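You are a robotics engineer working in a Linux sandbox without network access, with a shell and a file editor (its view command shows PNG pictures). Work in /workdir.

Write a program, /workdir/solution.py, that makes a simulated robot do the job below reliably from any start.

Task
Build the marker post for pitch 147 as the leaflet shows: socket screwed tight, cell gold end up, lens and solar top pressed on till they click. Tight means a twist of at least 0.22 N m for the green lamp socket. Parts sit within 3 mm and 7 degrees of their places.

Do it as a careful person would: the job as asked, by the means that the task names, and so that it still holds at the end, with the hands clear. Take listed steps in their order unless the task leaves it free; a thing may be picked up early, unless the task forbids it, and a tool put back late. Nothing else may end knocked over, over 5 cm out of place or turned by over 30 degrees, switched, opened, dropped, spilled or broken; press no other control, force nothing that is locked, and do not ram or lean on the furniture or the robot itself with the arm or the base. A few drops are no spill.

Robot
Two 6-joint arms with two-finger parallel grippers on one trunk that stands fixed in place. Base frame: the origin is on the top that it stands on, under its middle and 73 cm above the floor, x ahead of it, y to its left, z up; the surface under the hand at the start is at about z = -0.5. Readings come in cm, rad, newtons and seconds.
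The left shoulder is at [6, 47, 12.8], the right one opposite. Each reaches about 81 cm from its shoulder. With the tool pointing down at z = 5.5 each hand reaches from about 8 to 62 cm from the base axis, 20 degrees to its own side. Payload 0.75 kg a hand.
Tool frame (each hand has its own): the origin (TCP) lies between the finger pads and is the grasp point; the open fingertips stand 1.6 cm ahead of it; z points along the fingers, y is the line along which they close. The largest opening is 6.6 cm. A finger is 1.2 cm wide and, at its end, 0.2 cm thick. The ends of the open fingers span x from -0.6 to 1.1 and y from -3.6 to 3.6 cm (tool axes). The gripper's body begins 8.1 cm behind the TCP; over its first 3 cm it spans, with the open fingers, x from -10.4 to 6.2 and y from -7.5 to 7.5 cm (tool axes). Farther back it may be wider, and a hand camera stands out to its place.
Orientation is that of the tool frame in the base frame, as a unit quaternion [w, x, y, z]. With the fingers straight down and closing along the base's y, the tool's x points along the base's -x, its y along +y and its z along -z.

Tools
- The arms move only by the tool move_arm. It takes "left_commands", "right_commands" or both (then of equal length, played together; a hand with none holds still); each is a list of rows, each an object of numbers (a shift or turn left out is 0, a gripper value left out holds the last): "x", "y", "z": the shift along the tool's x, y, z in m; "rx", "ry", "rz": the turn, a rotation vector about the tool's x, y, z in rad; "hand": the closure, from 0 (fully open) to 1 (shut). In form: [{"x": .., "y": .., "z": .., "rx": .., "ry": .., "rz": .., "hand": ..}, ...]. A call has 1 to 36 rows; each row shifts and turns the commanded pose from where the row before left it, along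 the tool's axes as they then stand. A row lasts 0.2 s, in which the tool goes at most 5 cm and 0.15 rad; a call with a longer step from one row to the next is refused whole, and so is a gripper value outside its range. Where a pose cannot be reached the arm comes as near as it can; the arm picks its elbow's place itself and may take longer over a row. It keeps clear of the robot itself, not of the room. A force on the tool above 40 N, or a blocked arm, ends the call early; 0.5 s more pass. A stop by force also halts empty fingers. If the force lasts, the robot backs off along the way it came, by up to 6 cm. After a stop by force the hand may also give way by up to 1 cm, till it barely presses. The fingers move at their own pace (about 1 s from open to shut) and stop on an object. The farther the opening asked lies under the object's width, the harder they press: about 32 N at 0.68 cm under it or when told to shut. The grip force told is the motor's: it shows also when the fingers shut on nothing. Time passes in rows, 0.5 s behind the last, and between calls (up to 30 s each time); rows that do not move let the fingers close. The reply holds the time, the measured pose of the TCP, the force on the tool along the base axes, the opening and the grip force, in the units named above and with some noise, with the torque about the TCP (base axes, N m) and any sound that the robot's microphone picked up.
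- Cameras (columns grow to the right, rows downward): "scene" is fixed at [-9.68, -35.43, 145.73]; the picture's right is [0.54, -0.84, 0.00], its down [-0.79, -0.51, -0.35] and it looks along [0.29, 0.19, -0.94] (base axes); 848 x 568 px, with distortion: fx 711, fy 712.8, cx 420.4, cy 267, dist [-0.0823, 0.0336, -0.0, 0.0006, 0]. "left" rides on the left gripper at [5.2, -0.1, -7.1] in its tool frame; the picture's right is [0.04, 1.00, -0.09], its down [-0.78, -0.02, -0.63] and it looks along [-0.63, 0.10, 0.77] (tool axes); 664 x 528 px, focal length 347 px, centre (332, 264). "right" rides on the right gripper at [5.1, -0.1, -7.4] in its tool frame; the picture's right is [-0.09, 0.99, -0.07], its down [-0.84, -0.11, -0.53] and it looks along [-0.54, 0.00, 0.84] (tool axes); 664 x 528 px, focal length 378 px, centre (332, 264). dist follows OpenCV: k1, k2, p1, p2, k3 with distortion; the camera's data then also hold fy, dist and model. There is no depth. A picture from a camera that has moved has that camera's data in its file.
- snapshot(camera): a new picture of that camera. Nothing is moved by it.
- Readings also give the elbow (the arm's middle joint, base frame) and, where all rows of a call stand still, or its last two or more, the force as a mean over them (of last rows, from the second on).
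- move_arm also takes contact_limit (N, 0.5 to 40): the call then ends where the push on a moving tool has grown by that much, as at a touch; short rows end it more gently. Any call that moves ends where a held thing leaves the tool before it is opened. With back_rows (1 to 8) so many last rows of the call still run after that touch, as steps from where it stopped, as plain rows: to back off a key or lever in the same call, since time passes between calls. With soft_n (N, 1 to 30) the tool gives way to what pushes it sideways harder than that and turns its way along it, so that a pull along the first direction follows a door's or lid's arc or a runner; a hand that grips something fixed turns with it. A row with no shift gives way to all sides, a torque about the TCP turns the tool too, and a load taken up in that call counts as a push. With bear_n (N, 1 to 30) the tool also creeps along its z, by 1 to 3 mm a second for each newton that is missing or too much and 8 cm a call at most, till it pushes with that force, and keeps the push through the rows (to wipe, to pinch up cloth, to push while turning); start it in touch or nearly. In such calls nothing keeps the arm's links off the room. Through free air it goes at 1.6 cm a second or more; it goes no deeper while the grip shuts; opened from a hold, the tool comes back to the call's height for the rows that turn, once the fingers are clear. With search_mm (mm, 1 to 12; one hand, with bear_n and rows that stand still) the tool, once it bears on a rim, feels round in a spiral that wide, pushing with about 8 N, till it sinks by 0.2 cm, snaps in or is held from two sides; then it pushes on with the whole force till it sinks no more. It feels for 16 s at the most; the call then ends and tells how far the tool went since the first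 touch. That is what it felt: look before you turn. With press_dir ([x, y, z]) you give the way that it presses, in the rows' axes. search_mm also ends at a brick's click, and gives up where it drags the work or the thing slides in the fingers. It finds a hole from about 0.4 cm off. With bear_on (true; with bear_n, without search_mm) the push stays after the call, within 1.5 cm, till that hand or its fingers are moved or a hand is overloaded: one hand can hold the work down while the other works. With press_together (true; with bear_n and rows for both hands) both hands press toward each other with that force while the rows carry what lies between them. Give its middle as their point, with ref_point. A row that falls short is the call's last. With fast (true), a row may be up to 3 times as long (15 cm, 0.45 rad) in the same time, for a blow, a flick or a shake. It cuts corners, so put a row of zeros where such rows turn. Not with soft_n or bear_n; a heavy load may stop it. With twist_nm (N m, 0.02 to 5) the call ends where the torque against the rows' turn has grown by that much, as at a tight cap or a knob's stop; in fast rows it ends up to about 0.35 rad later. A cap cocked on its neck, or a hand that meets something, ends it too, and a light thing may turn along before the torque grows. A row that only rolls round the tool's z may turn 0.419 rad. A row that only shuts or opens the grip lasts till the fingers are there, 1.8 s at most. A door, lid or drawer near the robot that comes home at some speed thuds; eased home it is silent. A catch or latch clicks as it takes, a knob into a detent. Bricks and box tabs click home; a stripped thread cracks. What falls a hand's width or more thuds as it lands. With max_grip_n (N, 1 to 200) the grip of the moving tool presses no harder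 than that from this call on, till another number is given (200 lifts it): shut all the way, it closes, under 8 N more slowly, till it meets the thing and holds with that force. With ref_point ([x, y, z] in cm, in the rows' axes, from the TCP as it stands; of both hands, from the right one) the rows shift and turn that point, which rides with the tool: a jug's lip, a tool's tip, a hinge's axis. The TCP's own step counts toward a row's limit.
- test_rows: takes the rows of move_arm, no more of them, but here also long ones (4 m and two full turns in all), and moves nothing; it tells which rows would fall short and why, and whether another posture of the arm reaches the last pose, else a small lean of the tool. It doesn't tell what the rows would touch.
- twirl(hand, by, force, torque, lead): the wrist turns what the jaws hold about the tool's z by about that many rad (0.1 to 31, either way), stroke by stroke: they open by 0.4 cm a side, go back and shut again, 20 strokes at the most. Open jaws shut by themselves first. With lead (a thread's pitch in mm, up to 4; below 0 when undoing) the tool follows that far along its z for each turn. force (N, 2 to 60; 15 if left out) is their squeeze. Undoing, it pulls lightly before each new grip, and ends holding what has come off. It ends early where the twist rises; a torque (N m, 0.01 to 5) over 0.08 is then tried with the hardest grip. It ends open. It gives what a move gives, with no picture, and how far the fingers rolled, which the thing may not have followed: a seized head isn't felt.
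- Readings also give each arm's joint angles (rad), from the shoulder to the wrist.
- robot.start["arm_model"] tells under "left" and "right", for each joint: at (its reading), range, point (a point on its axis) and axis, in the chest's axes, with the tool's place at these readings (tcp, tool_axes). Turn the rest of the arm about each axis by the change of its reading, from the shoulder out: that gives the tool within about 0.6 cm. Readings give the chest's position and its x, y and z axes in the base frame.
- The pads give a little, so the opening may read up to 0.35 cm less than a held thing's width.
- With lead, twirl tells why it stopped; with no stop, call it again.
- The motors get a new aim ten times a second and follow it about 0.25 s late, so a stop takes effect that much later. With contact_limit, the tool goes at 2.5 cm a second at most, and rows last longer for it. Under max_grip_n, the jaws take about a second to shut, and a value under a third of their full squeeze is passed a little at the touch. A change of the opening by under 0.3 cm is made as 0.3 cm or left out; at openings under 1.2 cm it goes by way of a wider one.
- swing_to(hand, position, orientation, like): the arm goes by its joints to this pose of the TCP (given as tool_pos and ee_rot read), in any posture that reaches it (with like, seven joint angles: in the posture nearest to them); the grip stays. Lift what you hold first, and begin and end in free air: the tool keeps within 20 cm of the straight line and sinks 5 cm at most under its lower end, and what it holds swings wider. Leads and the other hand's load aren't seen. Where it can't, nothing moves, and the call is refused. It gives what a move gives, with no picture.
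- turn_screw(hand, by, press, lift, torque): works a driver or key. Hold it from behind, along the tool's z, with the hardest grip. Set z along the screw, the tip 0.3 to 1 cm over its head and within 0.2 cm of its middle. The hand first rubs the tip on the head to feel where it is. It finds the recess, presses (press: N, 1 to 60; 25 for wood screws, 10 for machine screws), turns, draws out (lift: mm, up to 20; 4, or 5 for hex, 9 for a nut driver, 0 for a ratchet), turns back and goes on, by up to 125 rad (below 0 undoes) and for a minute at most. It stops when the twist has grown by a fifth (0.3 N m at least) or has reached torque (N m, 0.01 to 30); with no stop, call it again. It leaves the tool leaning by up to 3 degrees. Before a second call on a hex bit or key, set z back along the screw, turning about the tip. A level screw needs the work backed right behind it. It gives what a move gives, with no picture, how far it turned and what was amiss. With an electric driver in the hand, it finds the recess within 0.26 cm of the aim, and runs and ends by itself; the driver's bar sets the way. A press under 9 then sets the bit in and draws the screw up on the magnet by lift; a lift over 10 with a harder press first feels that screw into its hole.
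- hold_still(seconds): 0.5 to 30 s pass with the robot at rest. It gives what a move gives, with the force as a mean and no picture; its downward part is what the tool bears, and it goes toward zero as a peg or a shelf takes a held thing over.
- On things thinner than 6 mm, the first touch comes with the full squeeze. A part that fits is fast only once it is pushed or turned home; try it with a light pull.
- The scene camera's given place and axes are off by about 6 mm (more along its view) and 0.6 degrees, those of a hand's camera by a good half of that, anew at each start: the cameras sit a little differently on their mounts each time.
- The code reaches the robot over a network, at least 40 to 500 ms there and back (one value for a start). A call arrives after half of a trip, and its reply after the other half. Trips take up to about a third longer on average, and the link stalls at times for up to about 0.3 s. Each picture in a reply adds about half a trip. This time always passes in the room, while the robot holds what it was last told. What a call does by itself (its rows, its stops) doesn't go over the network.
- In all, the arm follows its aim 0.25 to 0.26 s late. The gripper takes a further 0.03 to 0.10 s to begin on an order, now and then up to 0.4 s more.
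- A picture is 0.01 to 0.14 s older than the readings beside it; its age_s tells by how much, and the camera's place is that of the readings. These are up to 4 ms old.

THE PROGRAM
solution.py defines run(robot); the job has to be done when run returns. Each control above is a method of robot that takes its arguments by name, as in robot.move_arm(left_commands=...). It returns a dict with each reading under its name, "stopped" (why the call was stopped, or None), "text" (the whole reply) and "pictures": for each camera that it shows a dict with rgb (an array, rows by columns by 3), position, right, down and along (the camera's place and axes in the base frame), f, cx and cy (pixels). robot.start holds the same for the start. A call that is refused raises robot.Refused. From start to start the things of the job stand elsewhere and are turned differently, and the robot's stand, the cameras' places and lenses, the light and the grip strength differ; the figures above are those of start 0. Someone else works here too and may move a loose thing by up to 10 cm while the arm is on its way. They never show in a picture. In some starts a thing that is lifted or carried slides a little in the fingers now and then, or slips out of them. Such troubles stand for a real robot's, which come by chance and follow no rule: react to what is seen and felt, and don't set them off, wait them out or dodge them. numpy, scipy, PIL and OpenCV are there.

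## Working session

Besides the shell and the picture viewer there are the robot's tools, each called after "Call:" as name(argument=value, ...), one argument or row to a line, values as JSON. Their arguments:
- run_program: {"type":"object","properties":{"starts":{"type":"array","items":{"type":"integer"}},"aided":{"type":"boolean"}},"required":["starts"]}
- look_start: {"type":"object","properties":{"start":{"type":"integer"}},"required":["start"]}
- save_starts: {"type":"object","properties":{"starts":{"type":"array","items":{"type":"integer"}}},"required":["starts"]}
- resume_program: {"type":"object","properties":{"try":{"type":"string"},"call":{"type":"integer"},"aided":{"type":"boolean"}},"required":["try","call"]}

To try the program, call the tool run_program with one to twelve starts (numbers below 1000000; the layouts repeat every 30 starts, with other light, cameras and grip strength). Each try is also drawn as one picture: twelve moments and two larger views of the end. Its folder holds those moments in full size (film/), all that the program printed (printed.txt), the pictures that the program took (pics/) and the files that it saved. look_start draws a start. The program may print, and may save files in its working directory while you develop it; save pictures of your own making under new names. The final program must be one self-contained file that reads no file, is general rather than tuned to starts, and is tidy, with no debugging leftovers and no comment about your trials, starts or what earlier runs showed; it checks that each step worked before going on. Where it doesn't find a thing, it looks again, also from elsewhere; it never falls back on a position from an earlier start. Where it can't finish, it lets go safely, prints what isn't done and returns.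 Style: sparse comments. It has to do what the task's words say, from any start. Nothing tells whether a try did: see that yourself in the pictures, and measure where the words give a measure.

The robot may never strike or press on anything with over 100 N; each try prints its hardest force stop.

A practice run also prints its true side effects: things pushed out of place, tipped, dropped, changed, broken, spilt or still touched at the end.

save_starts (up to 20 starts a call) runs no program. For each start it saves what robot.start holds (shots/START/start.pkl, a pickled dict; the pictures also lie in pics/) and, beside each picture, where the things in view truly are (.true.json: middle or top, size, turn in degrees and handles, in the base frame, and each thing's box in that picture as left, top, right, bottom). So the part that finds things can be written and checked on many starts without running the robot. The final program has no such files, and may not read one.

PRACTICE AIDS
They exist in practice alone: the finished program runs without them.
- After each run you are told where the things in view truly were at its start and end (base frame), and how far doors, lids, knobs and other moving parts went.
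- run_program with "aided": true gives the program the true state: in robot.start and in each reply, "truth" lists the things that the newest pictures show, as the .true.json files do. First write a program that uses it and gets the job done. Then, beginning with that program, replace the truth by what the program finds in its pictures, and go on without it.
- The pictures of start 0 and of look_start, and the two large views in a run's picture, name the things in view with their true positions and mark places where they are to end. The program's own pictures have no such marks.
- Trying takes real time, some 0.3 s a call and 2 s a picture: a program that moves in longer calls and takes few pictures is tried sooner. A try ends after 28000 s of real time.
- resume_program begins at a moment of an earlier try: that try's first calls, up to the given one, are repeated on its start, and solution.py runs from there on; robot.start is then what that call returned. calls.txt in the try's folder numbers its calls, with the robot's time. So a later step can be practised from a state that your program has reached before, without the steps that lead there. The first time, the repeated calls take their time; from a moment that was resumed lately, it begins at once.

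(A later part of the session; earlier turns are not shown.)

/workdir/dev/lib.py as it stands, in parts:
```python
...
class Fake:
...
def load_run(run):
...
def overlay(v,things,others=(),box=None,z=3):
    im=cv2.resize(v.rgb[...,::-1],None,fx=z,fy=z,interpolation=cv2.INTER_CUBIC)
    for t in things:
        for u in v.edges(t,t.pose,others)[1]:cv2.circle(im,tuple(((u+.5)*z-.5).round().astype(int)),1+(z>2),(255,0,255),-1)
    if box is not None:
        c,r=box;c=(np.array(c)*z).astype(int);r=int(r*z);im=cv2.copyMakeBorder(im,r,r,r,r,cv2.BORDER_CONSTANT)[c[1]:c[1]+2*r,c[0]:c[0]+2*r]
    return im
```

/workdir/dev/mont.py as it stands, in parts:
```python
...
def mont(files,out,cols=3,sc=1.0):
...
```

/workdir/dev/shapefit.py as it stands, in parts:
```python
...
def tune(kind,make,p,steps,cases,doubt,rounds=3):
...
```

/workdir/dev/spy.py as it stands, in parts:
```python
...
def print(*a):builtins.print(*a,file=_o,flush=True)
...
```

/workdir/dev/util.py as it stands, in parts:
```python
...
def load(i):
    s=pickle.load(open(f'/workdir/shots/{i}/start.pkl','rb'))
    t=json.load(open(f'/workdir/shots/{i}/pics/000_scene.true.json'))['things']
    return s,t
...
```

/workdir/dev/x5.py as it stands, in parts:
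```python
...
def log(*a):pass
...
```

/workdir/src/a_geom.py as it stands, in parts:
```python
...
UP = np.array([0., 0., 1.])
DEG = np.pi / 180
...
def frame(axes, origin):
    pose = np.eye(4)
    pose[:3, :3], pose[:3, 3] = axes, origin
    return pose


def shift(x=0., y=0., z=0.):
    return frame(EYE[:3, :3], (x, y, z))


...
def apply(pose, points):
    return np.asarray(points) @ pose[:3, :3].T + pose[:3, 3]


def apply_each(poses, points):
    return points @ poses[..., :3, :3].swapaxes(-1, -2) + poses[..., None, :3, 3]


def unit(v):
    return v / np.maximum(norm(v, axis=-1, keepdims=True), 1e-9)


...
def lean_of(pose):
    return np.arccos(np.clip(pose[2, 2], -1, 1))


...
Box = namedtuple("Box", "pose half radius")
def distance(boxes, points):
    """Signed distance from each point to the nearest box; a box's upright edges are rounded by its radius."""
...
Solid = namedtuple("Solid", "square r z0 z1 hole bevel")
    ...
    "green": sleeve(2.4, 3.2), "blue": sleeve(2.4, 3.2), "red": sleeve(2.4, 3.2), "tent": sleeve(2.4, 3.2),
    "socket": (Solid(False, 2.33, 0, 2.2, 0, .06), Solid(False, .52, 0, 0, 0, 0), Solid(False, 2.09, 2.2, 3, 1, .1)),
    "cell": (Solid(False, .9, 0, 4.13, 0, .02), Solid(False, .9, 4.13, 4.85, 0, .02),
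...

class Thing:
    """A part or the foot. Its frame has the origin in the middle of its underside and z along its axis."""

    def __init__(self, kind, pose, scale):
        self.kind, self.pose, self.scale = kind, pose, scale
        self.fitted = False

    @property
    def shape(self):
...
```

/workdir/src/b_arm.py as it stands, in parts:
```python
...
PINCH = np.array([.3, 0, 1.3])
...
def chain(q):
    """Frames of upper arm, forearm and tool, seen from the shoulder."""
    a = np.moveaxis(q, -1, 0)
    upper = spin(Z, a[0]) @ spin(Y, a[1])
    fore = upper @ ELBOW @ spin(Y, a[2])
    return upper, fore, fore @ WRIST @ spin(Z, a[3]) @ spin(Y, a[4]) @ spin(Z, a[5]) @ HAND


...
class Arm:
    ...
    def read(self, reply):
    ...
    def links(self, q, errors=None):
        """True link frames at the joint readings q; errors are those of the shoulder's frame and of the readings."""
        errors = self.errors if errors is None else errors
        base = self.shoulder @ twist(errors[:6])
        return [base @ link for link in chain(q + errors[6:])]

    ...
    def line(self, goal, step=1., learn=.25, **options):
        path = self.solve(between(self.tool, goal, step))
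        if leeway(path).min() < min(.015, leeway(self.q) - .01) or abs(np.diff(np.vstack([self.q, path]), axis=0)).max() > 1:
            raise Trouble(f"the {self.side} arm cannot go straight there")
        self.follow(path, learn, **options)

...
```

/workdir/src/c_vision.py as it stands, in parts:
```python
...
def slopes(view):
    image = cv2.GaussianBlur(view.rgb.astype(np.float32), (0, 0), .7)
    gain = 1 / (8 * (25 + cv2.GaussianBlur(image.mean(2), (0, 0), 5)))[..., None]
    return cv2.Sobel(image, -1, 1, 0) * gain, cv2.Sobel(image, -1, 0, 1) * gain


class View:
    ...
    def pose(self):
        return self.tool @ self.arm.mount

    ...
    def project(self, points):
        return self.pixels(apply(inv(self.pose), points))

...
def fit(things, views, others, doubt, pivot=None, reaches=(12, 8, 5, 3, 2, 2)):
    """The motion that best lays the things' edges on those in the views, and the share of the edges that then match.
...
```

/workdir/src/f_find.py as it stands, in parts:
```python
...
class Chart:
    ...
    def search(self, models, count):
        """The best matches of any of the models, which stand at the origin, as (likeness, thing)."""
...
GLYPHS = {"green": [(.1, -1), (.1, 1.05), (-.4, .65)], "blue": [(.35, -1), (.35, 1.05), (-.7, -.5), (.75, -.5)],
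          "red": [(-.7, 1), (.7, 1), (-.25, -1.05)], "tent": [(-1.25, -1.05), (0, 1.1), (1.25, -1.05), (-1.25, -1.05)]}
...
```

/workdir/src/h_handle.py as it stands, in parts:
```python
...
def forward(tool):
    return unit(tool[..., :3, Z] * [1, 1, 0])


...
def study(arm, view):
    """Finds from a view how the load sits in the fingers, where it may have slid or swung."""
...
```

```bash
cd /workdir; ./mk; cat > /tmp/a.py <<'E'
from dev.lib import *
import re,collections
out,hand=pickle.load(open('runs/020_start3/probe.pkl','rb'))
C=collections.Counter((m,re.sub(r'[0-9]+\.[0-9]+','#',t)[:150]) for q,m,d,t in out)
for k,v in C.most_common(7):print(v,k)
for mast in(0,1):
    d=np.array([o[2] for o in out if o[1]==mast]);h=np.array(['body' in o[3] for o in out if o[1]==mast])
    print([(a,int(h[(d>a)&(d<a+1)].sum()),int(((d>a)&(d<a+1)).sum())) for a in range(7)])
E
python3 /tmp/a.py
```

```text
514 (False, 'every row is in reach')
196 (True, 'every row is in reach')
151 (False, "left hand would fall short: row 3 (row 3: the arm would meet the robot's body; short by # cm and # rad; no clear posture reaches the last pose from he")
19 (False, "left hand would fall short: row 2, 3 (row 2: the arm would meet the robot's body; short by # cm and # rad; another posture of the arm reaches the last")
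13 (False, "left hand would fall short: row 2 (row 2: the arm would meet the robot's body; short by # cm and # rad; another posture of the arm reaches the last po")
3 (True, "left hand would fall short: row 3 (row 3: the arm would meet the robot's body; short by # cm and # rad; another posture of the arm reaches the last po")
2 (False, "left hand would fall short: row 2, 3 (row 2: the arm would meet the robot's body; short by # cm and # rad; no clear posture reaches the last pose from")
[(0, 23, 36), (1, 70, 117), (2, 37, 92), (3, 33, 123), (4, 10, 119), (5, 7, 113), (6, 6, 100)]
[(0, 0, 13), (1, 0, 27), (2, 1, 29), (3, 0, 33), (4, 1, 38), (5, 1, 33), (6, 1, 27)]
```

```bash
cd /workdir; cat > /tmp/a.py <<'E'
from dev.lib import *
from scipy.optimize import differential_evolution as de
out,hand=pickle.load(open('runs/020_start3/probe.pkl','rb'))
out=[o for o in out if not o[1] and 'row 2' not in o[3] and 'row 1' not in o[3]]
q=np.array([o[0] for o in out]);h=np.array(['body' in o[3] for o in out]);T=chain(q)[2]
P=apply_each(T,hand[:,:3])+[0,0,12.81]
def cl(p):
    return (distance([Box(shift(p[0],0,0),(p[1],p[2],p[3]),p[4]),Box(shift(0,0,12),(0,0,4),p[5])],P)-hand[:,3]).min(1)-p[6]
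def loss(p):return np.log1p(np.exp(3*cl(p)*np.where(h,1,-1))).sum()
r=de(loss,[(-6,2),(0,14),(0,12),(0,12),(0,14),(2,10),(0,4)],maxiter=70,popsize=10,seed=0,tol=1e-3);c=cl(r.x)
print(r.x,r.fun,((c>0)&h).sum(),((c<0)&~h).sum(),np.sort(c[h])[-8:],np.sort(c[~h])[:8])
tip=T[:,:3,3]+[0,0,12.81]
im=np.full((500,1000,3),255,np.uint8)
for t,hh,tt in zip(tip,h,T):
    col=(0,0,255) if hh else (0,160,0);b=t-8*tt[:3,2]
    f=lambda t:(int(200+10*t[0]),int(220-10*t[1]));g=lambda t:(int(450+17*norm(t[:2])),int(480-17*t[2]))
    for F in (f,g):
        cv2.circle(im,F(t),2,col,-1)
        if hh:cv2.line(im,F(t),F(b),(180,180,255))
cv2.imwrite('/tmp/m.png',im)
E
python3 /tmp/a.py
```

```text
[-0.25  2.62  1.51  7.45  7.34  2.    1.17] 79.78954225748697 18 11 [0.42 0.44 0.45 0.67 0.69 0.94 1.14 1.17] [-0.73 -0.57 -0.32 -0.3  -0.29 -0.25 -0.18 -0.18]
```

View /tmp/m.png

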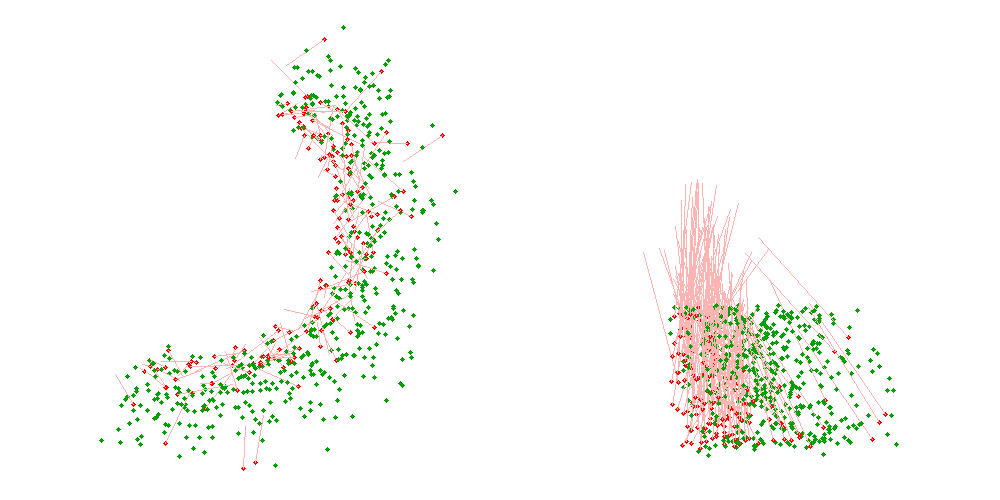

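```bash
cd /workdir; grep -B12 -A9 ">> 600" runs/019_start12/out.txt | tr -s ' ' | cut -c1-170; grep -B3 -A5 ">> 576" runs/019_start9/out.txt | tr -s ' ' | cut -c1-170; cat > dev/calls.py <<'E'
from dev.lib import *
run=sys.argv[1];L=pickle.load(open(f'runs/{run}/log.pkl','rb'));S,arms,view=load_run(run)
for n in range(int(sys.argv[2]),int(sys.argv[3])+1):
    name,a,r=L[n]
    if name!='move_arm':continue
    side='left' if 'left_commands' in a else 'right';arm=arms[side];arm.read(r)
    print(n,side[0],len(a[side+'_commands']),apply(arm.tool,PINCH),arm.q,arm.width,arm.force.round(),(r['stopped'] or '')[:60])
E
python3 dev/calls.py 019_start12 597 607 | tr -s ' '
```

```text
 post 577 [-0.25 0.51 0.63] 0.2 0.42
 study 582 [ 0.03 0.04 -0.05 -0.04 0.05 0.03] 0.46 0.46 4.82
 post 582 [ 0.06 -0.31 0.05] 0.1 0.43
 lower 585 -0.6 [ 0.1 0.3 -2.2 -0.1 0.1 0. ] [0.7 2.4 2.1]
 study 587 [ 0.05 -0.02 -0.06 -0.02 -0.29 0.02] 0.44 0.44 4.82
 thread [ 0. 0.3 -8.2 0.2 -0. 0.1]
 lower 588 -0.7 [0.44 0.54 0.18 0.07 0.08 0.02] [-1.9 -4.2 -1.8]
 lower 589 -0.7 [-0.41 -0.15 -0.28 -0.04 0.33 -0.03] [3.3 6.4 1.3]
 seated 594 [-0.18 -0.05 -1.03] 0.2 0.41
 stroke right -48.0 135
 post 598 [-0.31 -0.02 0.03] -0.0 0.44
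 gap 0.48 [0.26 0.27 0.21 0.31 0.43 0.33 0.25 0.23 0.23]
 >> 600 move_arm right hand out of reach, approached as far as the arm can: row 21 (row 21: joint 5 at its end (1 is at the shoulder); short by 0.4 cm and 0.052 rad)
Trying again: the right arm stopped: out of reach.
 stroke right -48.0 135
 post 609 [-0.32 -0.66 -0.26] 1.7 0.13
Trying again: the post is not where it was.
 post again [30.5 -5.5 11.6] 0.4399054565635593
 stroke right -35.0 195
 post 645 [ 0.47 0.9 -0.03] 0.2 0.45
 gap 0.48 [0.31 0.32 0.31 0.35 0.43 0.36 0.22 0.31 0.3 ]
 idle [ 0.06 0.07 0.08 -0.02 0.02 0.04 0.06 0.05 0.04 0.02]
 stroke right -48.0 174
 post 574 [ 0. -0.55 -0.09] -0.1 0.39
 gap 0.6 [0.28 0.29 0.31 0.3 0.3 0.37 0.27 0.29 0.25]
 >> 576 move_arm right hand out of reach, approached as far as the arm can: row 19 (row 19: joint 5 at its end (1 is at the shoulder); short by 0.4 cm and 0.052 rad)
Trying again: the right arm stopped: out of reach.
 stroke right -42.0 174
 post 585 [-0.49 -1. 0. ] -4.3 0.19
 gap 0.12 [0.16 0.16 0.15 0.11 0.13 0.13 0.12 0.13 0.12]
 idle [0.05 0.05 0. 0.05 0.04 0. 0.03 0.04 0.07 0.09]
599 r 21 [32.72 3.66 23.76] [ 0.8 0.55 0.95 0.86 1.41 -1.29] 6.6 [-5. -5. -2.] 
600 r 23 [27.41 -2.65 22.28] [ 0.83 0.86 0.43 0.92 2.17 -1.83] 6.61 [10. 18. 22.] 
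602 l 3 [21.65 46.6 35.28] [ 0.02 -0.75 1.76 -0.01 1.85 -1.8 ] 6.4 [ 0. -1. -0.] 
604 r 3 [27.38 -2.66 22.28] [ 0.83 0.86 0.44 0.92 2.16 -1.84] 6.61 [10. 15. 20.] 
605 r 3 [27.38 -2.66 22.27] [ 0.83 0.86 0.43 0.92 2.17 -1.84] 6.61 [ 9. 14. 21.] 
606 r 36 [30.25 -4.52 33.72] [ 0.89 0.18 1.06 0.4 1.45 -0.65] 6.6 [3. 5. 4.] 
607 r 23 [29.94 -0.7 24.92] [ 1.1 0.06 1.6 -0.05 0.73 0.12] 6.6 [1. 5. 0.] 
```

```bash
cd /workdir; cat > dev/stat.py <<'E'
import glob,re,sys,collections,numpy as np
D=collections.defaultdict(list)
for f in sorted(sum([glob.glob(f'/workdir/runs/{b}_start*/out.txt') for b in sys.argv[1:]],[])):
    kind=None;st=re.search(r'start(\d+)',f)[1]
    for l in open(f):
        w=l.split()
        if 'onward' in l:kind=w[0] if w[0] not in('green','blue','red') else 'block'
        elif w and w[0] in('look','post','seated') and w[1]!='again':D[kind,w[0]].append((float(w[-1]),st,w[1]))
        elif w and w[0]=='study':D[kind,w[0]].append((float(w[-3]),st,w[1]))
        elif w and w[0]=='thread':D[kind,'thread'].append(float(l.replace('[',' ').split()[3]))
for k in 'plinth band block tent cover socket cell ring lens top'.split():
    print(k,'| '.join(f"{m[:2]} {np.median([x[0] for x in D[k,m]]):.2f}: "+' '.join('%.2f(%s:%s)'%x for x in sorted(D[k,m])[:2]) for m in('look','study','post','seated') if D[k,m]).replace('0.','.'),'| thr',len(D[k,'thread']),'/',len(D[k,'seated']))
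E
python3 dev/stat.py 019; grep -A12 "left the tool; the" runs/019_start4/out.txt | tr -s ' ' | cut -c1-140; grep -B4 -A2 "post is not" runs/019_start4/out.txt | tr -s ' ' | cut -c1-140;  grep -B4 -A2 "straight" runs/019_start6/out.txt | tr -s ' ' | cut -c1-140; grep -B14 -m1 "does not go" runs/019_start12/out.txt | tr -s ' ' | cut -c1-140
```

```text
plinth lo .67: .10(7:147) .56(3:144)| st .70: .54(4:157) .55(10:156)| po .56: .48(9:160) .53(6:225)| se .65: .56(10:191) .60(2:247) | thr 9 / 8
band lo .69: .04(11:193) .06(10:204)| st .57: .49(4:541) .49(4:695)| po .57: .41(9:422) .46(9:427)| se .66: .55(9:440) .60(10:491) | thr 12 / 12
block lo .70: .10(2:373) .15(6:400)| st .57: .48(4:436) .48(9:358)| po .58: .45(10:395) .46(6:453)| se .61: .43(9:289) .50(2:365) | thr 18 / 18
tent lo .80: .67(12:475) .70(9:449)| st .65: .59(10:513) .59(4:915)| po .57: .49(4:920) .50(6:607)| se .66: .59(9:487) .61(4:941) | thr 6 / 6
cover lo .64: .52(6:642) .59(6:639)| st .54: .50(4:966) .50(6:657)| po .54: .46(6:657) .49(9:513)| se .54: .49(6:674) .52(9:528) | thr 5 / 5
socket lo .49: .39(12:559) .41(9:540)| st .47: .41(4:1034) .43(12:577)| po .43: .13(12:609) .13(4:1061)| se .41: .41(12:594) .41(4:1041) | thr 4 / 4
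cell lo .46: .32(9:938) .33(9:935)| st .60: .46(4:1387) .49(6:1043)| po .42: .37(9:953) .39(12:896)| se .47: .40(12:915) .43(4:1395) | thr 4 / 4
ring lo .43: .28(9:993) .35(6:1065)| st .60: .54(9:1004) .58(9:1009)| po .42: .36(6:1082) .37(4:1423)| se .50: .46(6:1114) .48(12:969) | thr 4 / 4
lens lo .50: .40(4:1451) .41(4:1454)| st .36: .29(4:1476) .31(9:1054)| po .30: .28(4:1476) .29(12:1015)| se .42: .28(9:1077) .41(4:1488) | thr 4 / 4
top lo .57: .49(12:1042) .50(12:1045)| st .55: .49(12:1294) .51(12:1196)| po .33: .30(12:1117) .30(12:1132)| se .53: .42(4:1578) .51(12:1442) | thr 23 / 4
 >> 697 move_arm stopped in row 34 (left hand): the held thing left the tool; the commanded pose is now the measured one
Trying again: the left arm stopped: stopped in row 34 (left hand): the held thing left the tool; the commanded pose is now the measured one.
 spot band 0 [49.7 7.9 0.6] 0.31
band 841 [49.7 7.9 0.6] 0 onward 0.92 right
 grasp 0.92 right 45
 look 845 [ 0.18 -0.18 -0.02] 0.75
 look 848 [ 0.09 -0.13 0.01] 0.69
 grip 858 5.2 5.34 [0.03 0.19 0.84]
 study 861 [ 0.52 0.17 0.07 0.27 -0.86 -0.19] 0.51 0.5 5.2
 study 865 [ 0.13 -0.04 -0.13 -0. 0.05 0.02] 0.54 0.54 5.2
 post 865 [-0.17 0.23 -0.03] -0.2 0.57
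 study 870 [-0.15 -0. 0.19 0.22 0.48 0.1 ] 0.53 0.5 5.2
 post 870 [0.04 0.12 0.01] 0.0 0.54
 lower 880 -0.6 [-0.35 0.15 1.05 -0.18 -0.16 -0.01] [1.3 0.8 0.7]
 post 1045 [-0.92 -0.41 0.42] 0.6 0.42
 gap 0.6 [0.23 0.26 0.27 0.28 0.29 0.4 0.26 0.26 0.24]
 idle [0.06 0.13 0.12 0.08 0.11 0. 0.01 0.01 0.06 0.03]
 post 1061 [-0.24 -0.35 0.28] 0.2 0.13
Trying again: the post is not where it was.
 post again [27. 2. 11.9] 0.4026236276434917
 stroke left -42.0 189
 gap 0.6 [0.35 0.36 0.34 0.31 0.36 0.51 0.37 0.26 0.33]
 idle [ 0.07 0.04 0.05 0.02 0.04 0.04 0.06 0.06 0.06 -0.06]
 post 739 [ 0.33 -0.33 0.61] 0.3 0.45
 gap 0.6 [0.26 0.27 0.31 0.27 0.36 0.43 0.33 0.29 0.24]
Trying again: the left arm cannot go straight there.
 stroke left -35.0 195
 post 771 [-0.48 0.65 0.05] -0.5 0.47
 lower 1127 -0.5 [ 0.7 -0.3 5.3 0.2 -1.3 -0.1] [6.1 9.5 6.7]
 study 1129 [-0.05 -0.02 0.05 -0.02 0.33 0.01] 0.56 0.56 5.55
 thread [ 0.73 -0.31 -0.23 0.18 -0.94 -0.1 ]
 study 1132 [ 0.04 0.01 -0.05 0.01 0.02 -0.01] 0.56 0.56 5.55
 post 1132 [-0.08 -0.11 0.05] 0.0 0.3
 lower 1137 -0.5 [ 1.5 -0.2 4.3 -0.1 -0.5 -0.1] [3.1 5. 4.4]
 lower 1138 -0.5 [ 1.4 -0.3 4.4 0.3 -0.9 -0.3] [5. 7.8 2.5]
 lower 1139 -0.5 [ 1.4 -0.3 4.5 0.3 -1. -0.4] [ 7.1 11.4 5.3]
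 lower 1140 -0.5 [ 1.3 -0.3 4.5 0.2 -1.1 -0.4] [ 8. 12.8 4.9]
 lower 1141 -0.5 [ 0.7 -0.4 4.7 0.2 -1.2 -0.5] [10.6 15.4 5.9]
 lower 1142 -0.5 [ 0.7 -0.7 5.2 0.2 -1.3 -0.6] [ 8.5 10.1 4.3]
 lower 1143 -0.5 [-0.1 -0.8 5.6 0.2 -1.1 -0.5] [7.4 9.1 3.2]
 study 1145 [-0.01 0.03 -0.01 0.03 -0.12 -0.02] 0.56 0.56 5.55
 thread [-0.1 -0.8 0.3 0.2 -1.3 -0.7]
Trying again: the top does not go on.
```

```bash
cd /workdir; for s in 4 6 9 12; do echo $s; sed -n '/^top/,$p' runs/019_start$s/out.txt | grep "thread\|grasp" | tr -s ' ' | tr '\n' ' ' | cut -c1-900; echo; done; sed -n '/^top/,$p' runs/019_start12/out.txt | grep -m12 "lower\|thread" | tr -s ' '; python3 - <<'E'
from dev.lib import *
S,arms,view=load_run('019_start12')
ims=[]
for n in (1129,1132,1145):
    v=view(n);t=v.get('top');ims.append(overlay(v,[t,v.get('lens')],v.things,(v.project(t.middle),135),2))
    print([(x['name'],x['centre'],x['tilt']) for x in v.truth if 'lens' in x['name'] or 'solar' in x['name']],t.middle,v.get('lens').middle)
mont(ims,'/tmp/m.png',3)
E
```

```text
4
 grasp 1.0 left -40  thread [ 1.2 -0.3 -0.2 -1.5 -1.1 0.4]  thread [ 1.1 -2.1 -4.2 -0.5 -0.2 0.1] 

6
 grasp 0.56 left -32  thread [ 0.3 -1.6 -3.9 -0.4 -0.2 0. ] 

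9
 grasp 1.0 right -25  thread [ 1.1 1. -3.7 0.5 -0.3 0. ] 

12
 grasp 1.0 right -40  thread [-0.22 0.05 0.13 0.01 -0.49 -0.02]  thread [ 1.3 -0.1 -1.1 -0. -1.2 -0.1]  thread [ 1.1 -0.3 -0.4 0.7 -1.6 0. ]  thread [-0.38 -0.13 0.09 0.12 -0.35 0.1 ]  thread [ 0.73 -0.31 -0.23 0.18 -0.94 -0.1 ]  thread [-0.1 -0.8 0.3 0.2 -1.3 -0.7]  grasp 1.0 right -40  thread [-3.7 0.3 -0. -0.2 -0.6 0. ]  thread [-0.37 0.05 0.04 -0.28 -0.12 -0.17]  thread [-0.37 0.64 0.01 0.26 -0.41 0.36]  thread [-0.43 0.23 0.16 0.09 -0.61 0.58]  thread [-0. -0.2 0.4 -0.6 -1.6 -0.3]  thread [ 1.1 -0.9 -0.7 -0.7 -1.8 -0.3]  grasp 1.0 right -40  thread [ 0.21 -0.17 0.05 -0.13 0.67 0.34]  thread [-0.92 -0.72 -0.68 -0.29 1.18 0.45]  thread [-0.5 -0.4 0.3 -0.1 3.3 0.5]  thread [ 0.23 0.13 -0.11 0.36 0.66 0.31]  thread [-0.8 0.1 -0.8 -0.1 1.8 0.2]  thread [ 1.9 -0.1 0.2 0.1 0.6 0.2]  grasp 1.0 right -40  thread [-2.3 -0.2 -4.4 0. 0.4 -0. ] 

 lower 1066 -0.5 [-0. -0.2 5.7 0.3 -0.7 0.1] [2. 2.3 6.1]
 lower 1067 -0.5 [ 0.2 -0. 5.6 0.3 -0.9 0.1] [-0.6 -1.1 5.7]
 lower 1068 -0.5 [ 0.3 -0. 5.6 0.2 -1. 0.1] [-0.2 -0.8 8. ]
 lower 1069 -0.5 [ 0.3 -0.1 5.6 0.2 -0.9 -0.1] [ 0.4 -1. 9.3]
 lower 1070 -0.5 [ 0.3 0. 5.6 -0.1 -1.1 -0.2] [2.2 1.4 6.8]
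 lower 1071 -0.5 [ 0.2 0.1 5.6 0.1 -1.1 -0.2] [2.1 2.5 8.5]
 lower 1072 -0.5 [ 0. -0. 5.6 0.3 -1.3 -0.1] [2.9 2.9 7. ]
 thread [-0.22 0.05 0.13 0.01 -0.49 -0.02]
 lower 1079 -0.5 [-0.3 0.4 5.7 0.3 -0.9 0.1] [3.6 1.7 7.3]
 lower 1080 -0.5 [ 1.9 0.2 3.5 0.2 -0.6 0. ] [1.6 2.1 2.1]
 lower 1081 -0.5 [ 2. 0.2 3.5 0.4 -1. -0. ] [ 6.8 10.7 2.5]
 lower 1082 -0.5 [ 1.6 -0.6 3.6 0.4 -1.3 -0.1] [ 9.1 15.6 4.2]
[('clear lamp lens', [30.6, -5.1, 26.1], 0), ('black solar top', [30.5, -5.3, 29.6], 0)] [30.72 -5.31 30.33] [30.65 -5.33 26.87]
[('clear lamp lens', [30.6, -5.1, 26.1], 0), ('black solar top', [30.4, -5.2, 30.2], 1)] [30.63 -5.18 30.94] [30.64 -5.34 26.88]
[('clear lamp lens', [30.6, -5.1, 26.1], 0), ('black solar top', [30.5, -5.4, 29.7], 1)] [30.67 -5.42 30.39] [30.64 -5.34 26.88]
```

View /tmp/m.png

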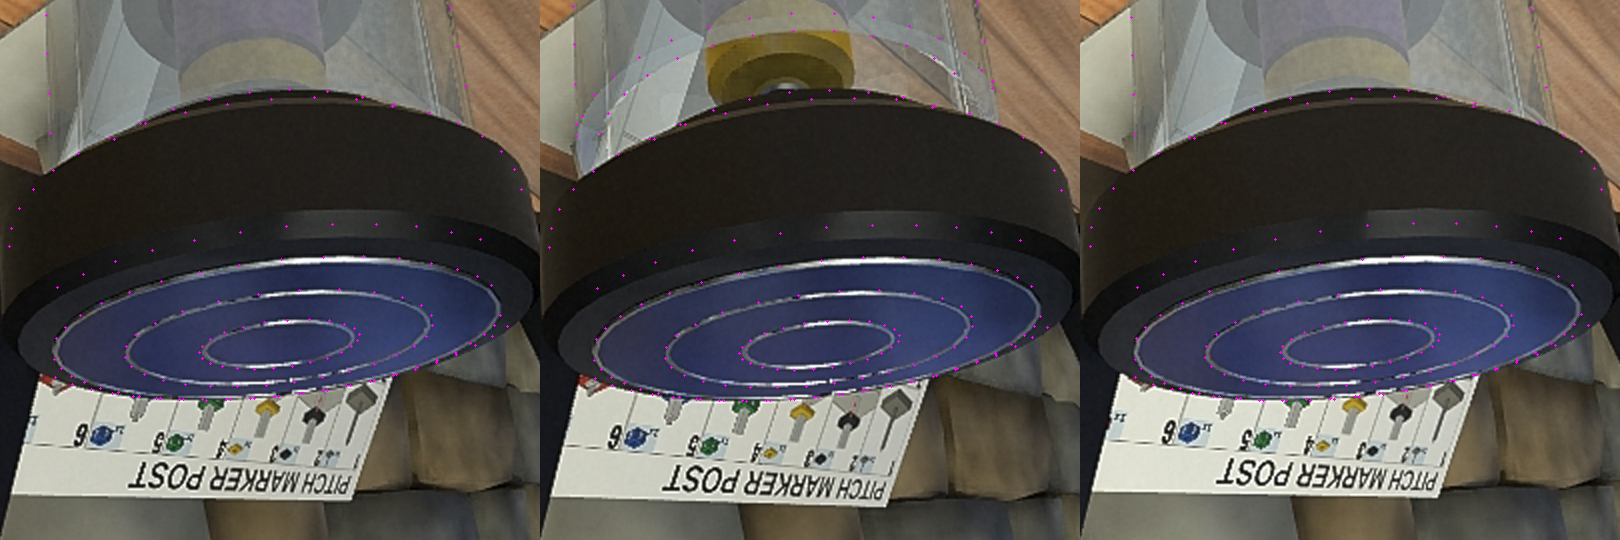

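```bash
cd /workdir; cat > dev/bias.py <<'E'
from dev.lib import *
import collections
D=collections.defaultdict(lambda:collections.defaultdict(list))
for run in sorted(sum([glob.glob(f'runs/{b}_start*/state.pkl') for b in sys.argv[1:]],[])):
    S,arms,view=load_run(run.split('/')[1])
    for n,s in S['state'].items():
        if not s['load'] or not s['things'][0][3]:continue
        k=s['load'];foot=s['things'][0][1];p=[t for t in s['things'] if t[0]==k and not t[2] and t[3]][0][1];part=Thing(k,p,S['scale'])
        tl=min([np.array(x['centre']) for x in s['truth'] if NAME.get(x['name'])==k],key=lambda c:norm(c-part.middle),default=None)
        tp=[np.array(x['centre'][:2]) for x in s['truth'] if norm(x['centre'][:2]-foot[:2,3])<1 and x['centre'][2]<22*S['scale']]
        if tl is None or not tp:continue
        e=(part.middle-tl)[:2]-(apply(foot,UP*22)[:2]-np.mean(tp,0));f=forward(arms[s['side']].links(s['q'])[2])[:2]
        D[k if k not in GLYPHS else 'block'][run].append([e@f*10,(f[0]*e[1]-f[1]*e[0])*10])
for k,R in D.items():
    m=np.array([np.mean(v,0) for v in R.values()]);print(k,'along',m[:,0].round(1),m[:,0].mean().round(2),'across',m[:,1].round(1))
E
python3 dev/bias.py 019 | tr -s ' '
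```

```text
plinth along [ 0.2 0.5 0.5 -0.6 -0.7 -0.5 -0.5 0.7] -0.04 across [-0.3 0. 0. -0.3 -0.9 -0. -0.2 0.2]
band along [ 0.3 0.2 0.2 0.2 -0. 0.4] 0.2 across [ 0.1 -0.1 0. 0. -0. -0.2]
block along [-0.1 0.4 -0. 0.2 0. 0.2] 0.12 across [-0. -0.5 -0.4 -0.1 0.1 0.2]
cover along [-0.2 0.6 -0.3 0.3 -0.2] 0.03 across [-0.2 -0.1 0.2 0.2 0. ]
socket along [-0.1 -1.3 -0.5 -0.4] -0.59 across [ 0.3 0.3 0.4 -0.2]
cell along [1.6 2.3 1.3 2.2] 1.87 across [ 0. 0.2 0.3 -0.2]
ring along [ 0.1 -0.3 1. 0. ] 0.2 across [-0. 0. -0.1 -0.2]
lens along [-1.5 -1.6 -0.4 -1.8] -1.32 across [0.1 0.2 0.4 0.1]
top along [3.4 2.6 2.5 2.5] 2.74 across [ 0.2 0.3 0. -1.1]
```

```bash
cd /workdir; cat > /tmp/a.py <<'E'
import dev.shapefit as F
from dev.shapefit import *
import dev.lib as L
L.slopes=lru_cache(40)(L.slopes.__wrapped__)
def score(cases,doubt,reaches=(6,3,1.5)):
    tot=[]
    for vs,t,others in cases:
        p=t.pose.copy();ray=unit(t.middle-vs[0].pose[:3,3]);x=unit(np.cross(ray,UP));piv=frame(np.c_[x,np.cross(ray,x),ray],t.middle)
        ch,sh=fit([t],vs,others,[.2,.2,1e-4,.03,.03,.01],piv,reaches=reaches);t.new=ch@p;tot.append(sh)
    return np.mean(tot)
F.score=score
R={s:load_run(f'019_start{s}') for s in(12,4,6,9)}
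def cs(k,bias):
    out=[]
    for (S,arms,view),b in zip(R.values(),bias):
        ns=[n for n,s in S['state'].items() if s['load']==k];ns=[ns[0]]+[n for n in ns if S['state'][n]['things'][0][3]][:2]
        for n in ns:
            v=view(n);t=v.get(k);ray=unit(t.middle-v.pose[:3,3]);t.pose=shift(*-ray*b/10/(ray@forward(v.tool)))@t.pose;out.append(([v],t,[]))
    return out
def show(c):
    print('lean',np.array([lean_of(t.pose)/DEG for _,t,_ in c]).round(1))
    return [overlay(vs[0],[t],o,(vs[0].project(t.middle),140),1.6) for vs,t,o in (c[0],c[7])]
ims=[]
c=cs('top',[3.,2.6,2.5,2.5])
tune('top',lambda R,z0,z1,b,r,a1,a2,a3,h:(Solid(False,R,z0,z1,0,b),Solid(False,r,0,z0,0,.05))+tuple(Solid(False,a,h,h,0,0) for a in(a1,a2,a3)),[2.78,.5,1.73,.15,2.07,2.33,1.63,.86,1.8],[.015]*9,c,0);ims+=show(c)
c=cs('cell',[1.8,2,1.6,2])
tune('cell',lambda r,z,z1,r2,b,h:(Solid(False,r,0,z,0,.02),Solid(False,r,z,z1,0,b),Solid(False,r2,z1,h,0,0)),[.885,4.05,4.76,.31,.02,4.92],[.005,.02,.02,.02,.02,.02],c,0);ims+=show(c)
c=cs('lens',[-1.4,-1.4,-1,-1.5])
tune('lens',lambda r,z,h:(Solid(False,r,0,z,h,0),),[2.42,5.18,2.19],[.01,.02,.01],c,0);ims+=show(c)
c=cs('socket',[-.4,-.9,-.5,-.5])
tune('socket',lambda r,z,b,r2,h,b2,H:(Solid(False,r,0,z,0,b),Solid(False,r2,z,H,h,b2)),[2.34,2.2,.06,2.1,1,.1,3.02],[.015]*7,c,0);ims+=show(c)
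mont(ims,'/tmp/m.png',4)
E
python3 /tmp/a.py | tr -s ' '
```

```text
top 12 start 0.461
[2.69 0.52 1.74 0.15 2.07 2.33 1.63 0.84 1.8 ] 0.522
[2.69 0.52 1.74 0.16 2.07 2.33 1.63 0.84 1.8 ] 0.531
[2.69 0.52 1.74 0.16 2.07 2.33 1.63 0.84 1.8 ] 0.531
lean [0.4 2.2 2.1 0.6 1.5 1. 1.1 0.2 0.2 1.3 0.2 0.4]
cell 12 start 0.55
[0.88 4.07 4.76 0.33 0.02 4.92] 0.571
[0.88 4.07 4.76 0.33 0.02 4.92] 0.571
[0.88 4.07 4.76 0.33 0.02 4.92] 0.571
lean [1.2 0.1 0.3 1.3 0.5 0.6 0.4 1.4 0.8 4.7 3.3 4.4]
lens 12 start 0.316
[2.43 5.16 2.22] 0.348
[2.44 5.16 2.22] 0.361
[2.44 5.16 2.22] 0.361
lean [0.8 0.3 1.1 0.3 0.6 0.6 0.4 0.9 0.3 0.3 0.6 0.4]
socket 12 start 0.451
[2.34 2.22 0.06 2.06 1.06 0.01 3.04] 0.548
[2.32 2.22 0.03 2.06 1.07 0.01 3.04] 0.573
[2.31 2.22 0.01 2.06 1.07 0.01 3.04] 0.582
lean [0.5 0.8 0.5 0.4 1.2 0.1 0.2 0.8 0.8 0.9 1.2 0.6]
```

View /tmp/m.png

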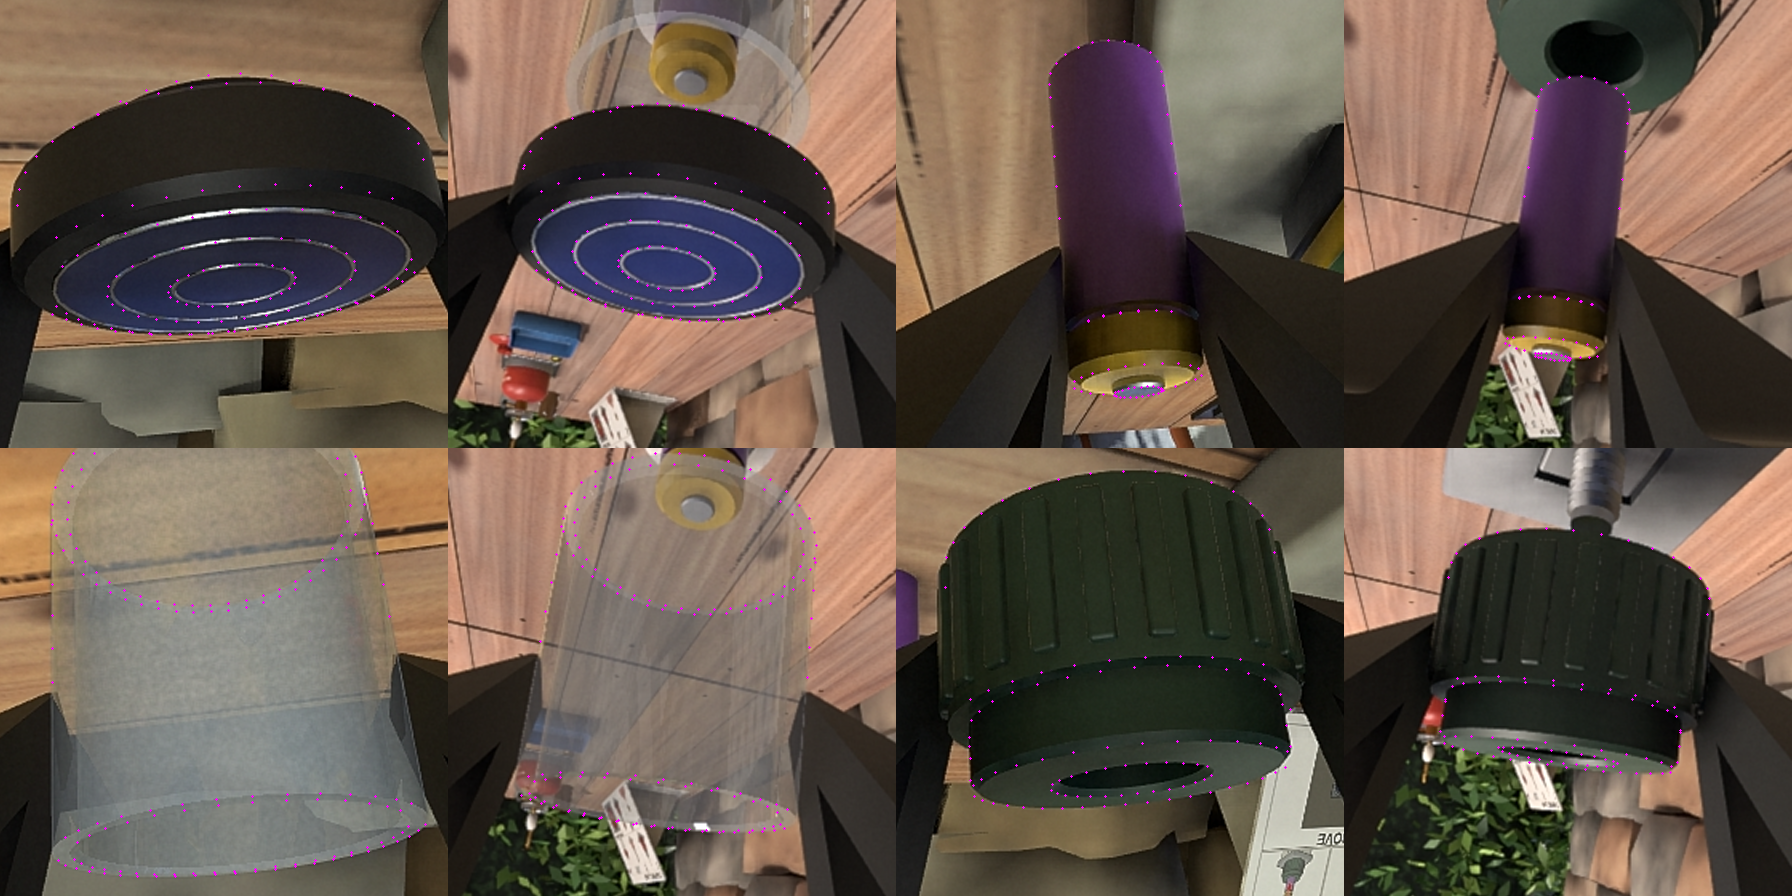

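```bash
cd /workdir; cat > dev/bias.py <<'E'
from dev.lib import *
import collections
D=collections.defaultdict(lambda:collections.defaultdict(list))
for run in sorted(sum([glob.glob(f'runs/{b}_start*/state.pkl') for b in sys.argv[1:]],[])):
    S,arms,view=load_run(run.split('/')[1]);off=[]
    for n,s in S['state'].items():
        if not s['load'] or not s['things'][0][3]:continue
        k=s['load'];foot=s['things'][0][1];p=[t for t in s['things'] if t[0]==k and not t[2] and t[3]]
        if not p:continue
        part=Thing(k,p[0][1],S['scale'])
        tl=min([np.array(x['centre']) for x in s['truth'] if NAME.get(x['name'])==k],key=lambda c:norm(c-part.middle),default=None)
        tp=[np.array(x['centre'][:2]) for x in s['truth'] if norm(x['centre'][:2]-foot[:2,3])<1 and x['centre'][2]<22*S['scale']]
        if tl is None or not tp:continue
        ep=apply(foot,UP*22)[:2]-np.mean(tp,0)
        if part.square:off.append(ep)
        o=np.mean(off,0);f=forward(arms[s['side']].links(s['q'])[2])[:2]
        D[k if k not in GLYPHS else 'block'][run].append([((part.middle-tl)[:2]-o)@f*10,(ep-o)@f*10,s['width']/S['scale']])
for k,R in D.items():
    m=np.array([np.mean(v,0) for v in R.values()]);print(k,'load',m[:,0].round(1),m[:,0].mean().round(2),'post',m[:,1].round(1),m[:,1].mean().round(2),'w',m[:,2].mean().round(2))
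E
python3 dev/bias.py 019 | tr -s ' '; python3 - <<'E'
from dev.lib import *
import collections
D=collections.defaultdict(list)
for f in glob.glob('shots/*/pics/000_scene.true.json'):
    T=json.load(open(f))['things'];ft=[x for x in T if 'foot' in x['name']]
    if ft:
        sc=(ft[0]['size'][0]+ft[0]['size'][2])/38.8
        for x in T:D[NAME.get(x['name'])].append(np.array(x['size'])/sc)
print({k:np.mean(v,0).round(2).tolist() for k,v in D.items() if k})
E
```

```text
plinth load [ 0.3 0.5 0.5 -0.6 -0.8 -0.6 -0.6 0.7] -0.07 post [ 0. 0.1 -0. -0.1 -0.1 -0. -0.1 0. ] -0.03 w 5.49
band load [ 0. 0.5 0.4 -0.1 -0.3 0.5] 0.18 post [-0.3 0.3 0.2 -0.3 -0.3 0.1] -0.02 w 4.99
block load [-0.2 0.5 0.1 -0.2 0. 0.2] 0.09 post [-0.2 0.1 0.2 -0.4 -0. 0. ] -0.03 w 4.7
cover load [-0.2 0.6 -0.5 0.1 -0.1] -0.03 post [-0. 0.1 -0.2 -0.2 0. ] -0.06 w 5.49
socket load [ 0.2 -0.2 -0.4 1. ] 0.16 post [0.2 1.1 0.1 1.5] 0.74 w 4.67
cell load [2.1 2.1 1.4 3.9] 2.35 post [ 0.5 -0.3 0. 1.7] 0.48 w 1.68
ring load [1. 0.4 1.5 1. ] 0.98 post [1. 0.7 0.4 1. ] 0.78 w 2.84
lens load [-0.3 -0.8 -0.5 -0.2] -0.44 post [ 1.2 0.8 -0.1 1.6] 0.88 w 4.71
top load [2.5 2.2 2.4 3.1] 2.55 post [-0.9 -0.4 -0.1 0.6] -0.19 w 5.42
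{'plinth': [5.59, 5.59, 1.8], 'band': [5.1, 5.1, 1.19], 'green': [4.8, 4.8, 3.21], 'blue': [4.8, 4.8, 3.21], 'red': [4.8, 4.8, 3.21], 'tent': [4.8, 4.8, 3.21], 'cover': [5.59, 5.59, 1.0], 'cell': [1.8, 1.8, 4.95], 'ring': [3.01, 3.01, 1.6], 'socket': [4.8, 4.8, 3.01], 'lens': [4.84, 4.84, 5.1], 'foot': [16.01, 16.01, 22.79], 'top': [5.59, 5.59, 1.8]}
```

```bash
cd /workdir; python3 - <<'E'
s=open('/tmp/a.py').read();s=s[:s.index("c=cs('top'")]+'''
c=cs('top',[2.5]*4)
tune('top',lambda z0,z1,b,r,a1,a2,a3:(Solid(False,2.76,z0,z1,0,b),Solid(False,r,0,z0,0,.05))+tuple(Solid(False,a,1.8,1.8,0,0) for a in(a1,a2,a3)),[.55,1.73,.22,2.05,2.33,1.63,.85],[.015]*7,c,0)
'''
exec(s)
E
```

```text
top 12 start 0.547
[0.55 1.76 0.22 1.87 2.33 1.63 0.85] 0.569
[0.55 1.76 0.22 1.87 2.33 1.63 0.85] 0.569
[0.55 1.76 0.22 1.87 2.33 1.63 0.85] 0.569
```

```bash
cd /workdir; python3 - <<'E'
s=open('src/a_geom.py').read()
a=s.index('    "socket": (');b=s.index('class Thing')
s=s[:a]+'''    "socket": (Solid(False, 2.31, 0, 2.2, 0, .01), Solid(False, .52, 0, 0, 0, 0),
               Solid(False, 2.05, 2.2, 3.02, 1.06, .01)),
    "cell": (Solid(False, .877, 0, 4.06, 0, .02), Solid(False, .877, 4.06, 4.75, 0, .02),
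             Solid(False, .33, 4.75, 4.92, 0, 0)),
    "ring": (Solid(False, 1.49, 0, 1.58, .93, .04),),
    "lens": (Solid(False, 2.415, 0, 5.11, 2.195, 0),),
    "top": (Solid(False, 2.76, .55, 1.76, 0, .22), Solid(False, 1.9, 0, .55, 0, .05),
            *(Solid(False, r, 1.8, 1.8, 0, 0) for r in (2.33, 1.63, .85))),
}


'''+s[b:]
open('src/a_geom.py','w').write(s)
s=open('dev/bias.py').read()
s=s.replace("        ep=apply","""        sh=sp=0
        if os.environ.get('RE'):
            v=view(n);a=v.arm;a.load=part=[t for t in v.things if t.kind==k and t.shown and not t.fitted][0];a.hold=s['hold'];study(a,v);sh=out[-1][-3]
            ch,sp=fit([t for t in v.things if t.fitted],[v],v.things,[.2,.2,.03,.001,.001,.03],foot@shift(z=22));foot=ch@foot
        ep=apply""").replace("s['width']/S['scale']]","sh,sp]").replace("'w',m[:,2].mean().round(2)","'share',m[:,2:].mean(0).round(2)").replace("import collections","import collections,dev.lib as L\nout=[];L.log=lambda *a:out.append(a);Fake.n=0").replace("sh=out[-1][-3]","sh=out[-2][-3]")
open('dev/bias.py','w').write(s)
E
RE=1 python3 dev/bias.py 019 | tr -s ' ' | tail -5;  python3 - <<'E'
from dev.lib import *
S,arms,view=load_run('019_start4')
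ims=[cv2.imread(f'runs/019_start4/d{n:04d}.jpg') for n in (1045,1061,1476)]
mont(ims,'/tmp/m.png',3,.8)
E
```

```text
socket load [ 0.3 0.1 -0.1 1.4] 0.43 post [0.1 1.1 0.2 1.4] 0.69 share [0.61 0.46]
cell load [ 0.6 0.5 -0.2 1.6] 0.64 post [0.7 0.1 0.1 1.7] 0.66 share [0.6 0.39]
ring load [ 0.3 -0.3 0.8 0.3] 0.26 post [0.5 1.3 0.7 1.5] 0.99 share [0.61 0.39]
lens load [ 0.1 -0.4 -0.3 0.3] -0.07 post [ 1. 0.7 -0.5 1.7] 0.72 share [0.39 0.31]
top load [ 0. 0. -0.3 0.7] 0.11 post [-0.5 -0.2 -0. 0.6] -0.02 share [0.59 0.34]
```

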